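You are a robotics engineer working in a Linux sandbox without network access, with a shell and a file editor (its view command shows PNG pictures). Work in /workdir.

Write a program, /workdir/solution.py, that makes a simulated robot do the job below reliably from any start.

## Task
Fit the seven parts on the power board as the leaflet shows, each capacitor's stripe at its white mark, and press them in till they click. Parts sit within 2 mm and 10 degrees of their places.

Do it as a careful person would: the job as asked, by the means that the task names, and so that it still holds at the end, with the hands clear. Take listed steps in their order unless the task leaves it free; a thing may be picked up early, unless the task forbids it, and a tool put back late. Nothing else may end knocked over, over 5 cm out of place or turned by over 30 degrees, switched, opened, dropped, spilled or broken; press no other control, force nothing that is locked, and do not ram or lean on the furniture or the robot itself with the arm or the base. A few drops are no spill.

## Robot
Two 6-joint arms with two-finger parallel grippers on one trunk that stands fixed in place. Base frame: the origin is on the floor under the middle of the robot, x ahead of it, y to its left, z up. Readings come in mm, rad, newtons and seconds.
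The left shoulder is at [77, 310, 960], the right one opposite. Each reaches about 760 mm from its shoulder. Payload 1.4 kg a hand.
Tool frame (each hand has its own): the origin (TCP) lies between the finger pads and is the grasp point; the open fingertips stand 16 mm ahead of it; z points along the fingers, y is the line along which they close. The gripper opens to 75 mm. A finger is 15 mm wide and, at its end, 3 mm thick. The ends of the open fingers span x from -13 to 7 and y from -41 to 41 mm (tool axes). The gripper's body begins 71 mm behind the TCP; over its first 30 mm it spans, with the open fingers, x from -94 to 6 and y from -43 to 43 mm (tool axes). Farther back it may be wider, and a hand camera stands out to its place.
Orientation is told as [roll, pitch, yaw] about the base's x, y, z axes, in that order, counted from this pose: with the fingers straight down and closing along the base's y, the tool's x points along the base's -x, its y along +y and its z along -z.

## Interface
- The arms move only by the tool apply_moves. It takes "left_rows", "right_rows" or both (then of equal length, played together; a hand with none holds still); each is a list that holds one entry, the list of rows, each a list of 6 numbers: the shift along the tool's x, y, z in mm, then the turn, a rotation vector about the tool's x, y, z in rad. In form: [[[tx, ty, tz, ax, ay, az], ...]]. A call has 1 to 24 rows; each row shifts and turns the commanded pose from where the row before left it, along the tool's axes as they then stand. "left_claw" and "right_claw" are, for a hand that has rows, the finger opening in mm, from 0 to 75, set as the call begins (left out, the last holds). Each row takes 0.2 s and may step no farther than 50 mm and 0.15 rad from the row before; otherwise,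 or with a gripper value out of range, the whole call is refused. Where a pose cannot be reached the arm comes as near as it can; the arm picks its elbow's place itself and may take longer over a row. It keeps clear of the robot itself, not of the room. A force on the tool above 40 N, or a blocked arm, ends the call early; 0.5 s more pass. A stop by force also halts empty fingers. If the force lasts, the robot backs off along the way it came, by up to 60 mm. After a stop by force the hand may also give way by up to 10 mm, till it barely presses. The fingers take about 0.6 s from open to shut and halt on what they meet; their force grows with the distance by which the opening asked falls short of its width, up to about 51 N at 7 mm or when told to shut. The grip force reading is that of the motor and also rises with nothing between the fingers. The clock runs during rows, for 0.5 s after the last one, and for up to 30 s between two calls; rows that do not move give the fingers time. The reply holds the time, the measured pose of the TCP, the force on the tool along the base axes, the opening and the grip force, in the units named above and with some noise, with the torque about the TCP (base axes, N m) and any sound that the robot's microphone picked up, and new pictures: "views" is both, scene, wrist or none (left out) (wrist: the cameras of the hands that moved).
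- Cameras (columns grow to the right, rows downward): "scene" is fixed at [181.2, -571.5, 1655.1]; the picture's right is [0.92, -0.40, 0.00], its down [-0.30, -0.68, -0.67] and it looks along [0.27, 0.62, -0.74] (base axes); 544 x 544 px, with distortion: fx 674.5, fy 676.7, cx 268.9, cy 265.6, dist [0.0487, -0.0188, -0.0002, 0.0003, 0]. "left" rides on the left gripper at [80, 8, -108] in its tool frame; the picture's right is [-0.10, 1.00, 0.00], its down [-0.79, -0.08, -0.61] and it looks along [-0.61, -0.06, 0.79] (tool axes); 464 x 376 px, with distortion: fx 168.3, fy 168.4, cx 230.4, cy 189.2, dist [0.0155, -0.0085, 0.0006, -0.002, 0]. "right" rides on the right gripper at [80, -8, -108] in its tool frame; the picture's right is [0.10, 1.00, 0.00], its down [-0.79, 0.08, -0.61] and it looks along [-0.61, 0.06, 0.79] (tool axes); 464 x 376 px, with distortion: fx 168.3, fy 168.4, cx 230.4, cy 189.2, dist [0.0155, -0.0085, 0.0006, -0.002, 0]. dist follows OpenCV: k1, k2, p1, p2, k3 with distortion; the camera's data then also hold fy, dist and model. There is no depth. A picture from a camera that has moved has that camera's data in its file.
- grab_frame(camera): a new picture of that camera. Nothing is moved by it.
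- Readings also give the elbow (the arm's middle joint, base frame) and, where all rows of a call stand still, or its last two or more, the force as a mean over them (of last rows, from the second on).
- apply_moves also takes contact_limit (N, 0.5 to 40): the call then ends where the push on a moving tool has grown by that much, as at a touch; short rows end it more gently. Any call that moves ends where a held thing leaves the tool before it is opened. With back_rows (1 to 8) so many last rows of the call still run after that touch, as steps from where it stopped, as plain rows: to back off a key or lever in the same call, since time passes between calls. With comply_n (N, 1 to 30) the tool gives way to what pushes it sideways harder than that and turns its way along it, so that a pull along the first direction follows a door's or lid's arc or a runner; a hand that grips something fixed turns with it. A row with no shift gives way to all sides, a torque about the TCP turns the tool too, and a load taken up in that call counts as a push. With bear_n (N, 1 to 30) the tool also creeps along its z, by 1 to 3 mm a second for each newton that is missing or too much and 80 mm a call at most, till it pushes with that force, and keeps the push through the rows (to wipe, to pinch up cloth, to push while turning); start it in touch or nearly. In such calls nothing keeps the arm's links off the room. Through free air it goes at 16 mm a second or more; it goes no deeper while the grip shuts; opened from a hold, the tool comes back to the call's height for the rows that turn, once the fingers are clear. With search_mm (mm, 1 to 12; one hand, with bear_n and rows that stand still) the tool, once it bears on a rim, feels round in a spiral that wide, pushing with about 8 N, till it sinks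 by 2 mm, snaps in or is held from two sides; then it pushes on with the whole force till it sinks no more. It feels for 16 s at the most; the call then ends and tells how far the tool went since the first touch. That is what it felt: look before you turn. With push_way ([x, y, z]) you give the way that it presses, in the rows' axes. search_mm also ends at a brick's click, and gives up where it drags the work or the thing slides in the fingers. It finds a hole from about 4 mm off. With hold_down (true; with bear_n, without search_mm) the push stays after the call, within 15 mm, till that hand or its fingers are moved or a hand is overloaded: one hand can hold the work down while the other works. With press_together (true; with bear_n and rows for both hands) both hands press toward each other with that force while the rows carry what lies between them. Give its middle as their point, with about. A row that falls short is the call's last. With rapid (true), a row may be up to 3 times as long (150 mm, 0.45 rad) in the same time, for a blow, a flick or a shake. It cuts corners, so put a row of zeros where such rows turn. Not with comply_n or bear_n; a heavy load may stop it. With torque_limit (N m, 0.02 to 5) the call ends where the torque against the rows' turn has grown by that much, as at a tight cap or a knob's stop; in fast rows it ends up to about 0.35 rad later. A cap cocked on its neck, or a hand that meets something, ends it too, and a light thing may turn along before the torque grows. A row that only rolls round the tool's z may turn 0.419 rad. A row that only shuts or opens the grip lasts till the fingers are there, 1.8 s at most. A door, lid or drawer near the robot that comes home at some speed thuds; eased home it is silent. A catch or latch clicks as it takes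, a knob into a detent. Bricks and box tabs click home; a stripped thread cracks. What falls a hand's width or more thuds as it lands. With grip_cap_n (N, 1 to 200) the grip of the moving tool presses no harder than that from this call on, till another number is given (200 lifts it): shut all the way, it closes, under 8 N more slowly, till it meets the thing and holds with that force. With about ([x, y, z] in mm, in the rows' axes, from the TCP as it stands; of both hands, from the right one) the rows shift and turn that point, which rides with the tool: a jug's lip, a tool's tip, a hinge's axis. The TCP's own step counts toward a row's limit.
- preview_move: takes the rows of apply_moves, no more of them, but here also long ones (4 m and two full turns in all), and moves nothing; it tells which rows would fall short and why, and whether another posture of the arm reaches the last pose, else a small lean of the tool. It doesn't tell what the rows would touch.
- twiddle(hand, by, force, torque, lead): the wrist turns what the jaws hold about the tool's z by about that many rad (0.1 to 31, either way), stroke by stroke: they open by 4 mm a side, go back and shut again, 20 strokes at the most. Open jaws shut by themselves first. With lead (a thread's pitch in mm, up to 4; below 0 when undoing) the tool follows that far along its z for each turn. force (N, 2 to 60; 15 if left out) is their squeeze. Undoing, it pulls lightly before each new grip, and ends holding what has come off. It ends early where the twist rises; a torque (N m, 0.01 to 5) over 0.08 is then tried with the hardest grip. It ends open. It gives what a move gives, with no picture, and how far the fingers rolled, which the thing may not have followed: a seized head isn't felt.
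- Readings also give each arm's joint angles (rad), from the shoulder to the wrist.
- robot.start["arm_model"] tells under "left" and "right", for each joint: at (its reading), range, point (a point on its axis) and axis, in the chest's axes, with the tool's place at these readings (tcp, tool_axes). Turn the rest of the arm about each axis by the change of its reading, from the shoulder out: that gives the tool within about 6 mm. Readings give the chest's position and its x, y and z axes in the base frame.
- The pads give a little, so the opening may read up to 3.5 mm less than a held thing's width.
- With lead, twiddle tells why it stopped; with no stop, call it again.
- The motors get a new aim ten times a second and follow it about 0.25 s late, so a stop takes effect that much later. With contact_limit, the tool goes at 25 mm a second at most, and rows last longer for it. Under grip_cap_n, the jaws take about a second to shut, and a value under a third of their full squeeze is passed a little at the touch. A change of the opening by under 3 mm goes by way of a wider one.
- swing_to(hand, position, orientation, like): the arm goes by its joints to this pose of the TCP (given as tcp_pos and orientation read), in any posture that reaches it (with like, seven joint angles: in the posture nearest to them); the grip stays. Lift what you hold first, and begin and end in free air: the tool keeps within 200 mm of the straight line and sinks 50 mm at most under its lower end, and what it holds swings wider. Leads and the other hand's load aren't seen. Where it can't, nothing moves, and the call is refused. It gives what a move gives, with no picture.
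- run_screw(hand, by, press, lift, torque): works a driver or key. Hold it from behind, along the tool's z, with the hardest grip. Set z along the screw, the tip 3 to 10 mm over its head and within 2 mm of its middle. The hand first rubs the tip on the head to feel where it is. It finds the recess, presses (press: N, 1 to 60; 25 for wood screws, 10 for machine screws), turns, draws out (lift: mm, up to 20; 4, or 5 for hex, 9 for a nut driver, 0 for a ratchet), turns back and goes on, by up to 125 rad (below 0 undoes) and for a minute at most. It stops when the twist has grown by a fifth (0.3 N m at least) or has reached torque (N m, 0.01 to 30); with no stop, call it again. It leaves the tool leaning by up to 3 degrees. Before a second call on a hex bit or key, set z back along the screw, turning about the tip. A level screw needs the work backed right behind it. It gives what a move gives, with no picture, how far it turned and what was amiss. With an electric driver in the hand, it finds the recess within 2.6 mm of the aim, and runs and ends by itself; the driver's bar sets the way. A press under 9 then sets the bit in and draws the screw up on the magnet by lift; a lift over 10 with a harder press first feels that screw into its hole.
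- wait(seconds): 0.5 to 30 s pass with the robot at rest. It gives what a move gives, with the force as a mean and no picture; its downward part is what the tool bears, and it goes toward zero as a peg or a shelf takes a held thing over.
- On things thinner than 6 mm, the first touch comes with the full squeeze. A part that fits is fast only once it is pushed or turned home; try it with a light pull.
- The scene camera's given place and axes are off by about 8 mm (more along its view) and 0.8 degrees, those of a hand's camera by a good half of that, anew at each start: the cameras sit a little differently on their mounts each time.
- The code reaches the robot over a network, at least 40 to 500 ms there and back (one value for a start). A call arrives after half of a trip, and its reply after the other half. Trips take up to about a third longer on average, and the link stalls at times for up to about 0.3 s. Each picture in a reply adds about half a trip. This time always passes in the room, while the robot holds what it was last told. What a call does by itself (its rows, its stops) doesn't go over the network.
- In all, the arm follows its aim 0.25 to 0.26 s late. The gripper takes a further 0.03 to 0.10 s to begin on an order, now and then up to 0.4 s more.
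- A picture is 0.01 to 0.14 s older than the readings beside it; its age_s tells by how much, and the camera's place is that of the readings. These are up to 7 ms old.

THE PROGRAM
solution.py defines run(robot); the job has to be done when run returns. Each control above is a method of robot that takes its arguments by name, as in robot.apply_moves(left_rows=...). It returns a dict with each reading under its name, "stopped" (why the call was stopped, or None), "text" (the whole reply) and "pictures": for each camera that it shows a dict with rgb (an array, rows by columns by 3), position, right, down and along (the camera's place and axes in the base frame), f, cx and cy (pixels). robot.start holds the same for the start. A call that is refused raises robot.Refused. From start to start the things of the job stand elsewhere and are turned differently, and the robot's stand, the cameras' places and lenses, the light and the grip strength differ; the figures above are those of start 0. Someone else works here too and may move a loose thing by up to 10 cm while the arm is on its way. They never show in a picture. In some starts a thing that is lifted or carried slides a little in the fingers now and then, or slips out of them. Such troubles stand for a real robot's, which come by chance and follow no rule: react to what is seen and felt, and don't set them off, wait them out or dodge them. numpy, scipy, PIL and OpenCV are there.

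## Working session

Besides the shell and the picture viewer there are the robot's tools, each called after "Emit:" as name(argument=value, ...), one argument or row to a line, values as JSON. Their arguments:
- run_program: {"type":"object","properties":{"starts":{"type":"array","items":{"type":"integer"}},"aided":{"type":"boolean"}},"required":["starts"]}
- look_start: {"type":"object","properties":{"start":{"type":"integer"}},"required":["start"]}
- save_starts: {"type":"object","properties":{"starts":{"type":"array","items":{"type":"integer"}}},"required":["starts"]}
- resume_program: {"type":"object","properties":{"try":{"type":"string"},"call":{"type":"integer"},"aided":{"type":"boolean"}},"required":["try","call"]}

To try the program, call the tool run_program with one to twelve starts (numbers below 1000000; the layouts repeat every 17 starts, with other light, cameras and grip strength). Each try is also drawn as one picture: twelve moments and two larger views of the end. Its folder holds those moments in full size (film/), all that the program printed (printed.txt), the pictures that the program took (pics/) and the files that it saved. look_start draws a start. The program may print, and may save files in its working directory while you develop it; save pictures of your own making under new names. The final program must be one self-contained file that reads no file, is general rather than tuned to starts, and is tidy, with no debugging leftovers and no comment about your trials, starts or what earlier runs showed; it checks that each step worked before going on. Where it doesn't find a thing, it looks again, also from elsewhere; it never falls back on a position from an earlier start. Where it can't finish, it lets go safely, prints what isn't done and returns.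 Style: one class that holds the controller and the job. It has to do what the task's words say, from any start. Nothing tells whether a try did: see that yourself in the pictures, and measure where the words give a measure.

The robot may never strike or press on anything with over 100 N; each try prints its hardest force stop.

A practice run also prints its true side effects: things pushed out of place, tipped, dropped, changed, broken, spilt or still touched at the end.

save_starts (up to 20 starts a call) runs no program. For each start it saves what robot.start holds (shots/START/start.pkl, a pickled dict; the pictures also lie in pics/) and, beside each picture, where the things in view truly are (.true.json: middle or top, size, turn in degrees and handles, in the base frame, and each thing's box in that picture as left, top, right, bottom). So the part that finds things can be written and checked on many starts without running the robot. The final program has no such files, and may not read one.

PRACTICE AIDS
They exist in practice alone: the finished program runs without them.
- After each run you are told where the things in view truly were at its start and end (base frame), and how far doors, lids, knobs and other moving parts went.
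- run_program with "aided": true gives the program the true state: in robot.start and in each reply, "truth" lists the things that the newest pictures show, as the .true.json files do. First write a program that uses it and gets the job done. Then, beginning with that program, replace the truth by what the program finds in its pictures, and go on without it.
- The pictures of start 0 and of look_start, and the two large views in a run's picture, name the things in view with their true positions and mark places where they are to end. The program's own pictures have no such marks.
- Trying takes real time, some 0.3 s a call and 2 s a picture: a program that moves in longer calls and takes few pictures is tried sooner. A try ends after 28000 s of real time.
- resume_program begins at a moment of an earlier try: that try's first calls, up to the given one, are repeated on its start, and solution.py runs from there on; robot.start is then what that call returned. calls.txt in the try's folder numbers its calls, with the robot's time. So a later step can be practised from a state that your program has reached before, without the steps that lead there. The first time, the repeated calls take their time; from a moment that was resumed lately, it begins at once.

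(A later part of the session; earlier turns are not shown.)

View /workdir/runs/021_start1787/film.png

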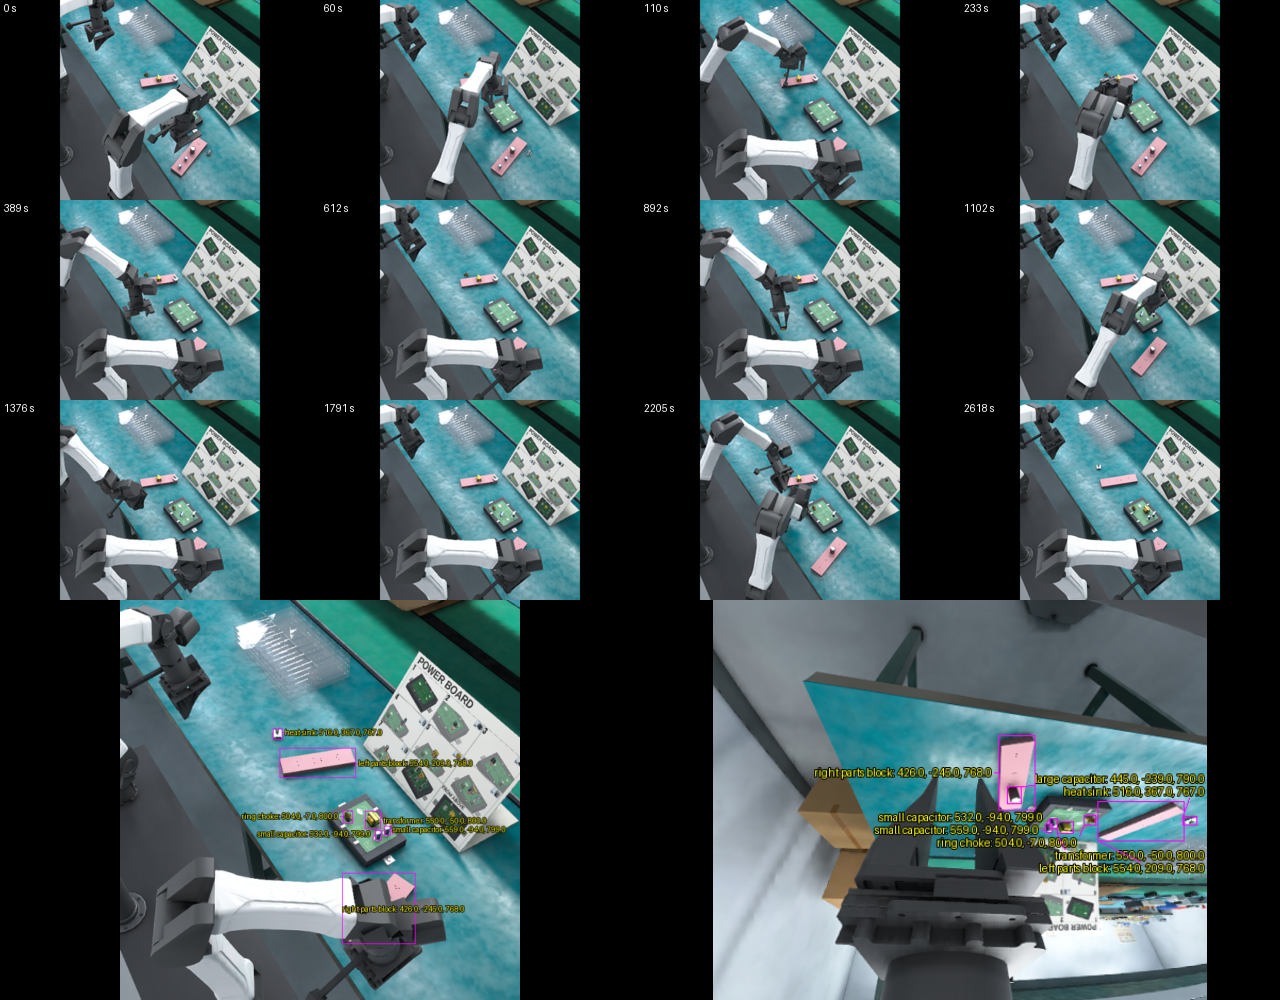

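```bash
cd /workdir; for s in 1787 1791 1793 1799; do echo == $s; grep -B5 "slipped out" runs/021_start$s/out.txt | grep -v "anchor\|slipped out" | cut -c1-150; done; cat src/60_plan.py
```

```text
== 1787
250 inspect barrel jack [ 0.76 -0.11 -1.05  0.12  2.19  0.31] sd [0.63 0.22 0.95 0.58 1.6  0.59] miss 0.04 1854 [-1758, -1546, -1579, -1531, -1498, -1
254 ~~ ['heard: thud, thud']
254 !! drive ['heard: thud, thud', 'stopped in row 10 (right hand): the held thing left the tool; the commanded pose is now the measured one']
--
1915 stand small capacitor before [-0.92 -1.15  5.24 -0.41 -0.31 -0.37] after [-1.66 -1.86  5.4  -0.94  0.04 -0.35] True
1915 CYCLE small capacitor 2 [ 0.04 -0.1   0.  ] [ 0.86 -0.82  0.  ]
1922 !! drive ['stopped in row 4 (left hand): the held thing left the tool; the commanded pose is now the measured one']
--
2008 closing right 12.40 13.00
2008 closed right 11.70 13.00 56.60 [-0.4  1.   0.9]
2016 !! drive ['stopped in row 16 (right hand): the held thing left the tool; the commanded pose is now the measured one']
--
2236 inspect small capacitor [ 1.21 -0.59  0.89 -1.82 -1.72 -1.43] sd [0.37 0.17 0.6  0.92 0.63 1.07] miss 0.13 1834 [-1747, -1474, -747, -837, -924, 
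2236 PLAN small capacitor left 4.29 seat 15.984619191927651
2240 !! drive ['stopped in row 14 (left hand): the held thing left the tool; the commanded pose is now the measured one']
== 1791
366 inspect small capacitor [-0.1   0.09  0.2  -2.67 -1.71 -0.81] sd [0.6  0.21 0.9  1.55 0.93 0.67] miss 0.22 1489 [-535, -409, -225, -65, -129, -144
366 PLAN small capacitor left 7.79 ('pass', np.float64(13.0), np.float64(19.3019550608281), array([1.96])) 34.55303637144191
370 !! drive ['stopped in row 10 (left hand): the held thing left the tool; the commanded pose is now the measured one']
--
520 inspect small capacitor [ 0.34  0.09 -0.9  -0.35  0.77 -0.27] sd [0.56 0.22 0.94 2.64 1.08 0.47] miss 0.15 1611 [-1117, -816, -913, -689, -783, -7
520 PLAN small capacitor left 6.61 ('pass', np.float64(13.0), np.float64(25.290511776651527), array([1.42])) 22.105564560080374
524 !! drive ['stopped in row 10 (left hand): the held thing left the tool; the commanded pose is now the measured one']
--
1023 closed left 20.60 22 46.30 [1.1 0.8 0. ]
1036 ~~ ['heard: thud']
1036 !! drive ['heard: thud', 'stopped in row 10 (left hand): the held thing left the tool; the commanded pose is now the measured one']
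== 1793
319 closing left 12.20 13.00
320 closed left 11.20 13.00 58.10 [-0.6  1.   0.5]
329 !! drive ['stopped in row 24 (left hand): the held thing left the tool; the commanded pose is now the measured one']
--
758 inspect large capacitor [ 1.46  0.37 -0.77 -0.24  0.05 -0.13] sd [0.36 0.14 0.48 0.13 0.22 0.46] miss 0.09 4950 [-6114, -5677, -2895, -2854, -2785
758 PLAN large capacitor right 1.35 seat 81.07601349840937
762 !! drive ['stopped in row 8 (right hand): the held thing left the tool; the commanded pose is now the measured one']
--
941 closing right 21.40 22
943 closed right 20.50 22 56.00 [ 2.2 -1.4  5.2]
948 !! drive ['stopped in row 11 (right hand): the held thing left the tool; the commanded pose is now the measured one']
== 1799
839 PLAN heat sink left 7.91 ('pass', np.float64(15.0), np.float64(74.13339110345181), array([0.77])) 32.10993291559058
844 ~~ ['heard: thud']
844 !! drive ['heard: thud', 'stopped in row 11 (left hand): the held thing left the tool; the commanded pose is now the measured one']
--
1230   approach left [-1.33 -1.66 -1.    0.02 -0.14 -0.21] [-2. -1. -7.  7.  4. -3.] [-0.7  1.   1.6]
1232   approach left [-0.24 -3.06  0.11  0.41  0.13 -0.62] [ 2. -3. -1. -3. -6. -7.] [-0.3  0.4  0.9]
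1234   approach left [-0.97  0.84 -0.06 -0.05 -0.19  0.51] [ 1.  2. -2. -0.  3.  9.] [0.5 0.2 0.6]
1237 closing left 21.50 22
1238 closed left 20.70 22 52.80 [0.9 0.6 1.6]
--
1347 closed right 20.70 22 56.20 [-0.6 -0.9  1.1]
1358 ~~ ['heard: thud']
1358 !! drive ['heard: thud', 'stopped in row 8 (right hand): the held thing left the tool; the commanded pose is now the measured one']
--
1457 closing left 21.20 22
1458 closed left 20.50 22 52.70 [0.5 0.4 0.2]
1465 !! drive ['stopped in row 13 (left hand): the held thing left the tool; the commanded pose is now the measured one']
    # ------------------------------------------------------------ keeping clear

    def stance(self, hand, q=None, opening=None, load=None):
        """The room that an arm takes up, with the part that it holds (load: the part and its pose in the hand)."""
        q = self.joints[hand] if q is None else q
        opening = round(self.claw_width(hand) if opening is None else opening)
        tool = true_pose(hand, self.unknowns[hand], q, self.slack[hand])
        load = self.held[hand] if load is None else load
        balls, radii = arm_balls(hand, q)
        return Record(hand=hand, tool=tool, back=inv(tool), opening=opening, balls=balls, radii=radii,
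                      points=carry(tool, hand_points(hand, opening)),
                      load=carry(tool @ load.grip, load.part.kind.points) if load else np.zeros((0, 3)))

    def claw_width(self, hand):
        return self.opening(hand) if self.held[hand] else self.claw[hand]

    def fixed_gap(self, points):
        """Distance of points from the table and the fixtures."""
        return np.min([points[..., 2] - TABLE_Z] + [box_distance(points @ box.back[:3, :3].T + box.back[:3, 3], box.half)
                                                    for box in self.fixtures.values()], 0)

    def parts_near(self, places, skip=None):
        return [part for part in self.parts if part.pose is not None and part is not skip
                and norm(part.pose[:3, 3] - places, axis=-1).min() < 200]

    def hand_gaps(self, hand, tools, opening, skip=None, body_margin=0.0):
        """Distance of a hand, in each of a stack of poses, from all that lies and stands about."""
        body = carry(tools, body_points(hand, opening))
        gaps = [self.fixed_gap(carry(tools, finger_points(opening))), self.fixed_gap(body) - body_margin,
                body[..., 0] - TRUNK_X]
        for part in self.parts_near(tools[:, :3, 3], skip):
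            local = carry(inv(tools) @ part.pose, part.kind.points)
            gaps += [finger_distance(local, opening), body_distance(local, hand, opening) - body_margin]
        return np.hstack(gaps).min(1)

    def room_gap(self, stance):
        """Distance of an arm and its load from all that lies and stands about."""
        gaps = [self.hand_gaps(stance.hand, stance.tool[None], stance.opening), self.fixed_gap(stance.balls) - stance.radii]
        if len(stance.load):
            gaps += [self.fixed_gap(stance.load)] + [part_distance(part.kind, carry(inv(part.pose), stance.load))
                                                     for part in self.parts_near(stance.tool[:3, 3])]
        return np.hstack(gaps).min()

    @staticmethod
    def arms_gap(a, b, hands=True):
        """Distance between the two arms; that between their hands may be left out."""
        gap = (norm(a.balls[:, None] - b.balls, axis=2) - a.radii[:, None] - b.radii).min()
        for one, two in ((a, b), (b, a)):
            points = np.vstack([one.points, one.load]) if hands else one.points[:0]
            radii = np.r_[np.zeros(len(points)), one.radii]
            local = carry(two.back, np.vstack([points, one.balls]))
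            near = norm(local - (-20, 0, -80), axis=1) < 260
            if near.any():
                gap = min(gap, (hand_distance(local[near], two.hand, two.opening) - radii[near]).min())
        return gap

    def gap(self, hand, q, other=None):
        stance = self.stance(hand, q)
        return min(self.room_gap(stance), self.arms_gap(stance, other or self.stance(OTHER[hand])))

    def route(self, hand, goal, margin=22.0):
        """A way of motor angles to goal that keeps clear of everything; None if none is found."""
        other, start = self.stance(OTHER[hand]), self.joints[hand]
        ends = [(forward(hand, q)[:3, 3], min(self.gap(hand, q, other), 25.0) - 3) for q in (start, goal)]

        def clear(a, b):
            for q in joint_line(hand, a, b, 20.0, 0.12):
                place = forward(hand, q)[:3, 3]
                if self.gap(hand, q, other) < min([margin] + [gap + 0.15 * norm(place - end) for end, gap in ends]):
                    return False
            return True

        def eased(q, height, back):
            frame = forward(hand, q)
            return inverse(hand, shift(z=height) @ frame @ shift(z=-back), 0.03)

        def ways():
            yield []
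            for height, back in ((40, 20), (0, 70), (100, 30)):
                first, last = eased(start, height, back), eased(goal, height, back)
                for via in ([first], [last], [first, last], [first, self.rest_joints[hand], last]):
                    yield [q for q in via if q is not None]
            yield self.trail[hand]
            yield self.trail[hand] + [self.rest_joints[hand]]
            chance = np.random.default_rng(0)
            for _ in range(60):
                middle = start + (goal - start) * chance.uniform(0.2, 0.8) + chance.normal(0, 0.35, 6) - (0, 0.2, 0, 0, 0, 0)
                yield [np.clip(middle, LOWEST + 0.05, HIGHEST - 0.05)]

        for via in ways():
            stops = [start] + via + [goal]
            if all(clear(a, b) for a, b in zip(stops, stops[1:])):
                return [q for a, b in zip(stops, stops[1:]) for q in joint_line(hand, a, b, 36.0, 0.12)]
        return None

    def follow(self, hand, goal, way, rest, **options):
        self.anchor()
        start, way = self.joints[hand], way or self.route(hand, goal, 11.0)
        if way is None or not self.drive({hand: self.against_friction(hand, way)}, rest, **options):
            self.shunned[hand].append(goal)
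            raise Mishap(f"the {hand} arm has no clear way")
        self.trail[hand] = way[-2::-1] + [start]

    def travel(self, hand, goal, rest=2, **options):
        """Takes an arm to the motor angles goal by a clear way; the other arm makes way if its hand is empty."""
        idle = not self.held[OTHER[hand]]
        crowded = idle and self.arms_gap(self.stance(hand, goal), self.stance(OTHER[hand])) < 70
        way = None if crowded else self.route(hand, goal)
        if way is None and idle:
            self.park(OTHER[hand])
            way = self.route(hand, goal)
        self.follow(hand, goal, way, rest, **options)

    def park(self, hand):
        goal = self.rest_joints[hand]
        if abs(self.joints[hand] - goal).max() > 0.1:
            self.follow(hand, goal, self.route(hand, goal), 0)

    # ------------------------------------------------------------ choosing where to look from

    def sight_gap(self, start, end, stances, reach):
        """How near hands come to the line of sight, from the camera to within reach of its end."""
        length = norm(end - start)
        points = start + unit(end - start) * np.arange(30, max(length - reach, 31), 4)[:, None]
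        return min(hand_distance(carry(s.back, points), s.hand, s.opening).min() for s in stances)

    def joints_to_see(self, hand, aim, margin=0.06):
        """Motor angles that bring the camera to the place of aim, with the tool along its axes."""
        return self.joints_for(hand, aim @ pose(None, -self.eye(hand)[:3, 3]), margin)

    def viewpoint(self, hand, target, cost, distances, elevations, reach=10.0, margin=15.0):
        """Motor angles for a free view of target. cost rates the camera's place; None if there is no view."""
        other, options = self.stance(OTHER[hand]), []
        turns = np.array(list(itertools.product((22, 34, 12), (0, -25, 25), (0, -45, 45, -90, 90))))
        penalties = abs(turns - (22, 0, 0)) @ (1 / 100, 1 / 150, 1 / 400)
        ahead = inv(aimed_camera(np.zeros(3), 0, 0, 0, 37.6, 0, 0))
        turns = np.array([ahead @ aimed_camera(np.zeros(3), 0, 0, 0, *angles) for angles in turns])
        for way in itertools.product(distances, elevations, range(-150, 151, 15)):
            aim = aimed_camera(target, *way, 37.6, 0, 0)
            rating = cost(aim[:3, 3])
            if rating is not None and self.sight_gap(aim[:3, 3], target, [other], reach) > 2:
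                tools = aim @ turns @ pose(None, -self.eye(hand)[:3, 3])
                q = self.rough_joints(hand, tools)
                totals = rating + penalties + 0.08 * abs(q - self.joints[hand]).max(1)
                usable = (leeway(q) > 0.05) & (tools[:, 2, 3] > TABLE_Z + TIP_Z + margin)
                options += zip(totals[usable], tools[usable])
        options.sort(key=lambda option: option[0])
        opening, shut_off = round(self.claw_width(hand)), list(self.shunned[hand])
        for first in range(0, len(options), 100):
            tools = np.array([tool for _, tool in options[first:first + 100]])
            fingers = carry(other.back @ tools, finger_points(opening)[::3])
            tools = tools[hand_distance(fingers, other.hand, other.opening).min(1) > margin]
            for tool in tools[self.hand_gaps(hand, tools, opening) > margin] if len(tools) else ():
                q = self.joints_for(hand, tool)
                stance = None if q is None else self.stance(hand, q)
                if (stance and self.arms_gap(stance, other) > margin and self.room_gap(stance) > margin
                        and self.sight_gap((tool @ self.eye(hand))[:3, 3], target, [stance], 0) > 6
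                        and len(shut_off) < len(self.shunned[hand]) + 4 and all(abs(q - old).max() > 0.3 for old in shut_off)):
                    if self.route(hand, q):
                        return q
                    shut_off.append(q)
        return None
```

```bash
cd /workdir; cat src/68_choose.py; grep -n "SURROUNDINGS" -A8 src/45_map.py src/00_head.py | head -30; grep -n "^MAP_\|^TABLE\|^BLOCK\|^HOLDER" src/*.py
```

```text
    # ------------------------------------------------------------ choosing grasps

    def posture_costs(self, hand, tools, far):
        """Rates a stack of tool poses that are reached from the poses far; inf where the arm can't take them."""
        q, before = self.rough_joints(hand, tools), self.rough_joints(hand, far)
        margin, elbow = np.minimum(leeway(q), leeway(before)), np.minimum(q, before)[:, 2]
        costs = 0.05 / np.maximum(margin, 0.01) + 0.1 / np.maximum(elbow - 0.3, 0.01)
        for failed in self.shunned[hand]:
            costs += 3 * np.exp(-((q - failed) ** 2).sum(1) / 0.2)
        return np.where((margin > 0.065) & (elbow > 0.5), costs, np.inf)

    def grasp_costs(self, hand, frame, grasps, room, back, skip=None):
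        """Rates grasps on a part at frame, with the fingers open by room; inf where they can't be taken.

        The tool must also be able to stand back by that shift, or along its own axis if back is a number."""
        tools = frame @ grasps["tool"]
        lean = np.arccos(np.clip(-tools[:, 2, 2], -1, 1))
        costs = self.posture_costs(hand, tools, tools @ shift(z=-back) if np.isscalar(back) else pose(None, back) @ tools)
        tips = carry(tools, np.array([(FLAT_X, 0, TIP_Z), (FINGER_BACK[-1], 0, TIP_Z)]))
        costs[(lean > 57 * DEG) | (self.fixed_gap(tips).min(1) < -0.3)] = np.inf
        costs += (lean / (45 * DEG)) ** 2 + 40 / grasps["area"]
        tested, gaps = self.some_of(costs, 2500), np.full(len(grasps), -1.0)
        for width in np.unique(grasps["width"][tested]):
            some = tested[grasps["width"][tested] == width]
            gaps[some] = self.hand_gaps(hand, tools[some], round(width + room), skip, BODY_MARGIN)
        return costs + np.where(gaps > -0.3, 3 / np.maximum(gaps, 1.2) + 3 * np.maximum(1.2 - gaps, 0), np.inf)

    def pick_options(self, part, hand, frame):
        """The grasps by which a hand can pick a part up from this pose, and their costs."""
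        kind, up = part.kind, frame[2, :3]
        if kind.round and abs(up[2]) < 0.9:
            grasps = spun(self.grasps[kind.name], [math.atan2(up[0], -up[1])])
        else:
            grasps = self.all_grasps(kind)
        upward = up @ grasps["tool"][:, :3, :3]
        some = (upward[:, 2] < -0.5) & (abs(upward[:, 1]) < 0.65)
        costs = self.grasp_costs(hand, frame, grasps[some], APPROACH_ROOM, STAND_OFF, part) + (upward[some, 1] / 0.3) ** 2
        return grasps[some][costs < np.inf], costs[costs < np.inf]

    def seats(self, part):
        """The poses, in the board's frame, in which a part sits right."""
        return [shift(*part.place) @ pose(rot_z(spin)) for spin in (0, math.pi)[:1 + part.kind.half_turn]]

    def seat_costs(self, part, hand, grasps):
        """Rates grasps for setting a part into the board, for each of its seats."""
        kind, tools = part.kind, grasps["tool"]
        offset = (grasps["centre"] - kind.tips.mean(0)) * (1, 1, 0)
        lever = norm(np.cross(offset, tools[:, :3, 1]), axis=1)
        extra = (lever / 4) ** 2 + kind.round * (1 + tools[:, 1, 0]) * 0.6
        return np.array([self.grasp_costs(hand, self.board @ seat, grasps, RELEASE_ROOM, HOVER * UP, part) + extra
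                         for seat in self.seats(part)])

    def some_of(self, costs, count, spread=1.5):
        """Numbers of some of the options that can be taken; the cheaper are the likelier."""
        chosen = np.argsort(costs - spread * self.chance.gumbel(size=len(costs)))[:count]
        return chosen[costs[chosen] < np.inf]

    def all_grasps(self, kind):
        grasps = self.grasps[kind.name]
        return spun(grasps, np.arange(0, 180, 22.5) * DEG) if kind.round else grasps

    def seat_options(self, part, hand, count):
        """Some of the grasps by which a hand can set a part into the board, and their costs."""
        grasps = self.all_grasps(part.kind)
        grasps = grasps[grasps["tool"][:, 2, 2] < -0.5]
        costs = self.seat_costs(part, hand, grasps).min(0)
        some = self.some_of(costs, count)
        return grasps[some], costs[some]

    def passing_costs(self, hand, give, takes):
        return passing_costs(hand, give, takes, self.eye(OTHER[hand])[:3, 3])

    def aloft_costs(self, hand, tools):
        """Rates tool poses for work in the air: low over the table, so that a part that drops doesn't go far."""
        corners = carry(tools, np.vstack([hand_boxes(hand, 0)[0], (0, 0, TIP_Z), -WRIST_TO_TCP]))
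        spare = np.minimum(corners[..., 2] - BOARD_Z - 45, corners[..., 0] - TRUNK_X - 15) - (45, 35, 15, 20, 5, 45)
        costs = self.posture_costs(hand, tools, tools @ shift(z=-STAND_OFF)) + (tools[:, 2, 3] - BOARD_Z - 60) / 150
        return np.where(spare.min(1) > 0, costs, np.inf)

    def aloft_poses(self, hand):
        """Tool poses between the robot and the board, turned every way, with their costs."""
        costs = self.aloft_costs(hand, self.aloft)
        return self.aloft[costs < np.inf], costs[costs < np.inf]

    def meeting(self, hand, poses, across, opening):
        """The best of a hand's poses for meeting the other hand, which is to stand at across from it."""
        tools, costs = poses
        costs = costs + self.aloft_costs(OTHER[hand], tools @ across)
        for k in np.argsort(costs)[:8]:
            aims = [(hand, tools[k])] + [(OTHER[hand], tools[k] @ across @ shift(z=-back)) for back in (0, STAND_OFF)]
            joints = [self.joints_for(*aim) for aim in aims]
            if costs[k] == np.inf or any(q is None for q in joints):
                continue
            giver, *takers = (self.stance(arm, q, opening) for (arm, _), q in zip(aims, joints))
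            if (min(self.room_gap(stance) for stance in (giver, *takers)) > 20
                    and min(self.arms_gap(giver, taker, hands=False) for taker in takers) > 30):
                return Record(cost=costs[k], joints=joints[0])
        return None

    def best_pass(self, part, hand, gives, costs, passes):
        """The cheapest plan to pass a part on from one of the grasps gives and into the board; None if there is none."""
        some_gives = self.some_of(costs, 120 if passes == 1 else 20)
        gives, costs, count = gives[some_gives], costs[some_gives], min(PAIRS // len(some_gives), 3000)
        if passes == 1:
            takes, later = self.seat_options(part, OTHER[hand], count)
        else:
            takes = self.chance.choice(self.all_grasps(part.kind), count)
            later = 40 / takes["area"]
        totals = costs[:, None] + [self.passing_costs(hand, give, takes) for give in gives] + later + passes * PASSING
        if passes == 2:
            some, (ends, last) = self.some_of(totals.min(0), 120, 0.5), self.seat_options(part, hand, 200)
            onward = [np.min(last + self.passing_costs(OTHER[hand], take, ends), initial=np.inf) for take in takes[some]]
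            takes, totals = takes[some], totals[:, some] + onward
        poses, plans, tried = self.aloft_poses(hand), [], []
        for flat in np.argsort(totals, None)[:600]:
            number, take, cost = flat // len(takes), takes[flat % len(takes)], totals.flat[flat]
            if cost == np.inf or len(tried) > 60 or any(plan.cost < cost + 1.5 for plan in plans):
                break
            across = inv(gives[number]["tool"]) @ take["tool"]
            if all(norm(across[:3, :3] - old) > 0.3 for old in tried):
                tried.append(across[:3, :3])
                meeting = self.meeting(hand, poses, across, take["width"] + APPROACH_ROOM)
                if meeting:
                    plans.append(Record(cost=cost + meeting.cost, hand=hand, number=some_gives[number], take=take,
                                        joints=meeting.joints, seat=None))
        return min(plans, key=lambda plan: plan.cost, default=None)

    def plan(self, part, options, may_lay_down):
        """The cheapest way of a part into the board; options tells for each hand the grasps it may begin with.

        The plan names the hand, the grasp's number and what comes next: the seat, the other hand's grasp, or
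        neither, if the part is first to be laid down where it is easier to get at."""
        options, plans = {hand: some for hand, some in options.items() if len(some[0])}, []
        for hand, (grasps, costs) in options.items():
            totals = costs + self.seat_costs(part, hand, grasps)
            seat, number = np.unravel_index(totals.argmin(), totals.shape)
            plans.append(Record(cost=totals.min(), hand=hand, number=number, take=None, seat=self.seats(part)[seat]))
            if may_lay_down:
                plans.append(Record(cost=costs.min() + LAYING_DOWN + 4 * part.laid_down, hand=hand,
                                    number=costs.argmin(), take=None, seat=None))
        for passes in (1, 2):
            for hand, (grasps, costs) in sorted(options.items(), key=lambda option: option[1][1].min()):
                if all(plan.cost > costs.min() + 2 + passes * (PASSING + 3) for plan in plans):
                    plans += filter(None, [self.best_pass(part, hand, grasps, costs, passes)])
        return min((plan for plan in plans if plan.cost < np.inf), key=lambda plan: plan.cost, default=None)

    def laying_options(self, hand, on_pins=False):
        """Poses on the free table in which a hand can lay down what it holds, and their costs."""
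        held = self.held[hand]
        kind, grasp = held.part.kind, grasp_of(held.part.kind, held.grip)
        ground = map_points(TABLE_Z + 40)[::12, ::12]
        spare = cv2.distanceTransform(self.open_table.astype(np.uint8), cv2.DIST_L2, 3)[::12, ::12] * MAP_STEP
        for box in self.fixtures.values():
            spare = np.minimum(spare, box_distance(carry(box.back, ground), box.half + (0, 0, 40)))
        for part in self.parts_near(ground):
            spare = np.minimum(spare, norm(ground - part.pose[:3, 3], axis=2) - 25)
        free = (spare > 30) & (abs(ground[..., 0] - 390) < 130) & (abs(ground[..., 1]) < 420)
        places, roomy = ground[free], 40 / spare[free]
        ways = np.cross(UP, held.grip[1, :3]) * np.array([[1], [-1]]) if kind.round else kind.rests[1:]
        frames, costs = [], []
        for way, yaw, drop in itertools.product([*ways] + [UP] * on_pins, range(0, 360, 30), (1, 5, 12)):
            rotation = rot_z(yaw * DEG) @ turn_between(unit(way), UP)
            origin = -rotation @ kind.middle * (1, 1, 0) + (drop - 40 - (kind.points @ rotation[2]).min()) * UP
            for k in self.some_of(roomy, 8):
                frames.append(pose(rotation, places[k] + origin))
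                costs.append(roomy[k] + 0.4 * drop + 2 * (angle_between(way, held.upward) > 20 * DEG))
        if not frames:
            raise Mishap("there is no free place on the table")
        frames = np.array(frames)
        return frames, costs + self.grasp_costs(hand, frames, np.tile(grasp, len(frames)), RELEASE_ROOM, HOVER * UP)

    def best_laying(self, hand):
        """The pose in which to lay a part down so that it is easiest to get into the board from there."""
        part = self.held[hand].part
        frames, costs = self.laying_options(hand)
        some, options, origins = self.some_of(costs, 16, 0.6), {}, {}
        if not len(some):
            raise Mishap(f"the {hand} hand can't lay the {part.kind.name} down")
        for picker in SIDE:
            picks = [self.pick_options(part, picker, frames[k]) for k in some]
            origins[picker] = np.repeat(some, [len(grasps) for grasps, _ in picks])
            options[picker] = np.hstack([grasps for grasps, _ in picks]), np.hstack([c for _, c in picks]) + costs[origins[picker]]
        plan = self.plan(part, options, False)
        return frames[origins[plan.hand][plan.number] if plan else costs.argmin()]

src/45_map.py:6:SURROUNDINGS = dict(conveyor=fixture(shift(1065, 0, 1000), (300, 1200, 700)),
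src/45_map.py-7-                    upright=fixture(shift(1010, -730, 1000), (300, 410, 700)),
src/45_map.py-8-                    trays=fixture(shift(800, 860, TABLE_Z), (300, 400, 90)))
src/45_map.py-9-MAP_STEP = 2.0
src/45_map.py-10-MAP_X, MAP_Y = np.arange(170, 860, MAP_STEP), np.arange(-520, 520, MAP_STEP)
src/45_map.py-11-HOLDER_X, HOLDER_Y = np.arange(-82.0, 83), np.arange(-57.0, 58)
src/45_map.py-12-
src/45_map.py-13-
src/45_map.py-14-def ramp(values, low, high):
src/00_head.py:23:TABLE_Z, BLOCK_Z, BOARD_Z = 760.0, 776.0, 791.0
src/45_map.py:3:HOLDER, BLOCKS, UNSEEN = ("holder", "tabs"), ("left block", "right block"), ("on the table", "on the board")
src/45_map.py:9:MAP_STEP = 2.0
src/45_map.py:10:MAP_X, MAP_Y = np.arange(170, 860, MAP_STEP), np.arange(-520, 520, MAP_STEP)
src/45_map.py:11:HOLDER_X, HOLDER_Y = np.arange(-82.0, 83), np.arange(-57.0, 58)
```

```bash
cd /workdir; ls src; wc -l src/*; cat src/80_job*
```

```text
00_head.py
10_cam.py
20_hand.py
30_parts.py
35_grasp.py
40_fit.py
45_map.py
50_rig.py
60_plan.py
65_survey.py
68_choose.py
70_hold.py
75_insert.py
80_job.py
   217 src/00_head.py
   175 src/10_cam.py
    80 src/20_hand.py
   160 src/30_parts.py
    92 src/35_grasp.py
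   345 src/40_fit.py
   114 src/45_map.py
   266 src/50_rig.py
   163 src/60_plan.py
   440 src/65_survey.py
   185 src/68_choose.py
   222 src/70_hold.py
   135 src/75_insert.py
    85 src/80_job.py
  2679 total
    # ------------------------------------------------------------ the job

    def prepare_job(self):
        self.chance = np.random.default_rng(0)
        self.grasps = {kind.name: grasps_of(kind) for kind in (JACK, CHOKE, SMALL_CAP, TRANSFORMER, HEAT_SINK, LARGE_CAP)}
        self.held = {hand: None for hand in SIDE}
        self.shunned = {hand: [] for hand in SIDE}
        self.parts = [Record(kind=kind, place=place, pose=None, last_seen=None, seated=False,
                             laid_down=0, doubted=0, searches=0) for kind, place in LEAFLET]
        self.white = {hand: np.full(3, 255.0) for hand in SIDE}
        self.fixtures = dict(SURROUNDINGS)
        self.open_table = np.zeros((len(MAP_Y), len(MAP_X)), bool)
        self.rest_joints = {hand: inverse(hand, tool_pose((265, 400 * side, 960), 0, 15 * DEG)) for hand, side in SIDE.items()}
        self.aloft = np.tile(np.eye(4), (12000, 1, 1))
        self.aloft[:, :3, :3] = Rotation.from_quat(self.chance.normal(size=(12000, 4))).as_matrix()
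        self.aloft[:, :3, 3] = self.chance.uniform((300, -120, 855), (420, 120, 960), (12000, 3))

    def advance(self, part):
        """Takes a part one step on its way into the board."""
        hand = self.holder(part)
        if hand is None and part.pose is None:
            self.find_again(part)
        elif hand is None:
            self.pick(part)
        elif self.held[hand].doubt:
            self.inspect(hand)
        else:
            plan = self.plan(part, {hand: (grasp_of(part.kind, self.held[hand].grip)[None], np.zeros(1))}, True)
            self.log("PLAN", part.kind.name, hand, plan.cost, "seat" if plan.seat is not None else ("pass", plan.take["width"], plan.take["area"], self.passing_costs(hand, grasp_of(part.kind, self.held[hand].grip), plan.take[None])) if plan.take is not None else "lay", grasp_of(part.kind, self.held[hand].grip)["area"])  #DBG
            if plan.seat is not None:
                self.insert(hand, plan.seat)
            elif plan.take is not None:
                self.hand_over(hand, plan)
            else:
                self.lay_down(hand, self.best_laying(hand))

    def attempt(self, step, *arguments):
        """Tells whether a step worked, and prints why if it didn't."""
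        try:
            step(*arguments)
        except (Mishap, self.robot.Refused) as mishap:
            print(f"Setback: {mishap}.")
            self.log("!!!", mishap)  #DBG
            return False
        return True

    def fit(self, part):
        self.shunned, setbacks, part.searches = {hand: [] for hand in SIDE}, 0, 0
        self.log("=====", part.kind.name, time.process_time())  #DBG
        for _ in range(40):
            setbacks += not self.attempt(self.advance, part)
            if part.seated or setbacks > SETBACKS or part.searches > 1 and part.pose is None and not self.holder(part):
                break
            if self.reply["clock"] > LIMIT: break  #DBG
        for hand in SIDE:
            if self.held[hand]:
                self.attempt(self.put_away, hand)
        if part.seated:
            self.secure(part, 8)

    def put_away(self, hand):
        frames, costs = self.laying_options(hand, on_pins=True)
        if costs.min() == np.inf:
            raise Mishap(f"the {hand} hand can't lay its part down")
        self.lay_down(hand, frames[costs.argmin()])

    def run(self):
        if any(self.attempt(self.survey) for _ in range(2)):
            self.attempt(self.find_parts, list(SIDE))
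            for part in self.parts * 2:
                if self.reply["clock"] > LIMIT: break  #DBG
                if not (part.seated or any(self.held.values())):
                    self.fit(part)
            if not any(self.held.values()):
                self.secure(self.parts[-1], 11)
            for hand in list(SIDE) * 2:
                self.attempt(self.park, hand)
        undone = [part.kind.name for part in self.parts if not part.seated]
        print("Not fitted: " + ", ".join(undone) + "." if undone else "All seven parts sit in the board.")
        if self.loose():
            print(f"Not pressed home: {self.loose()} of the parts in the board popped up and didn't click again.")


def run(robot):
    BoardFitter(robot).run()
```

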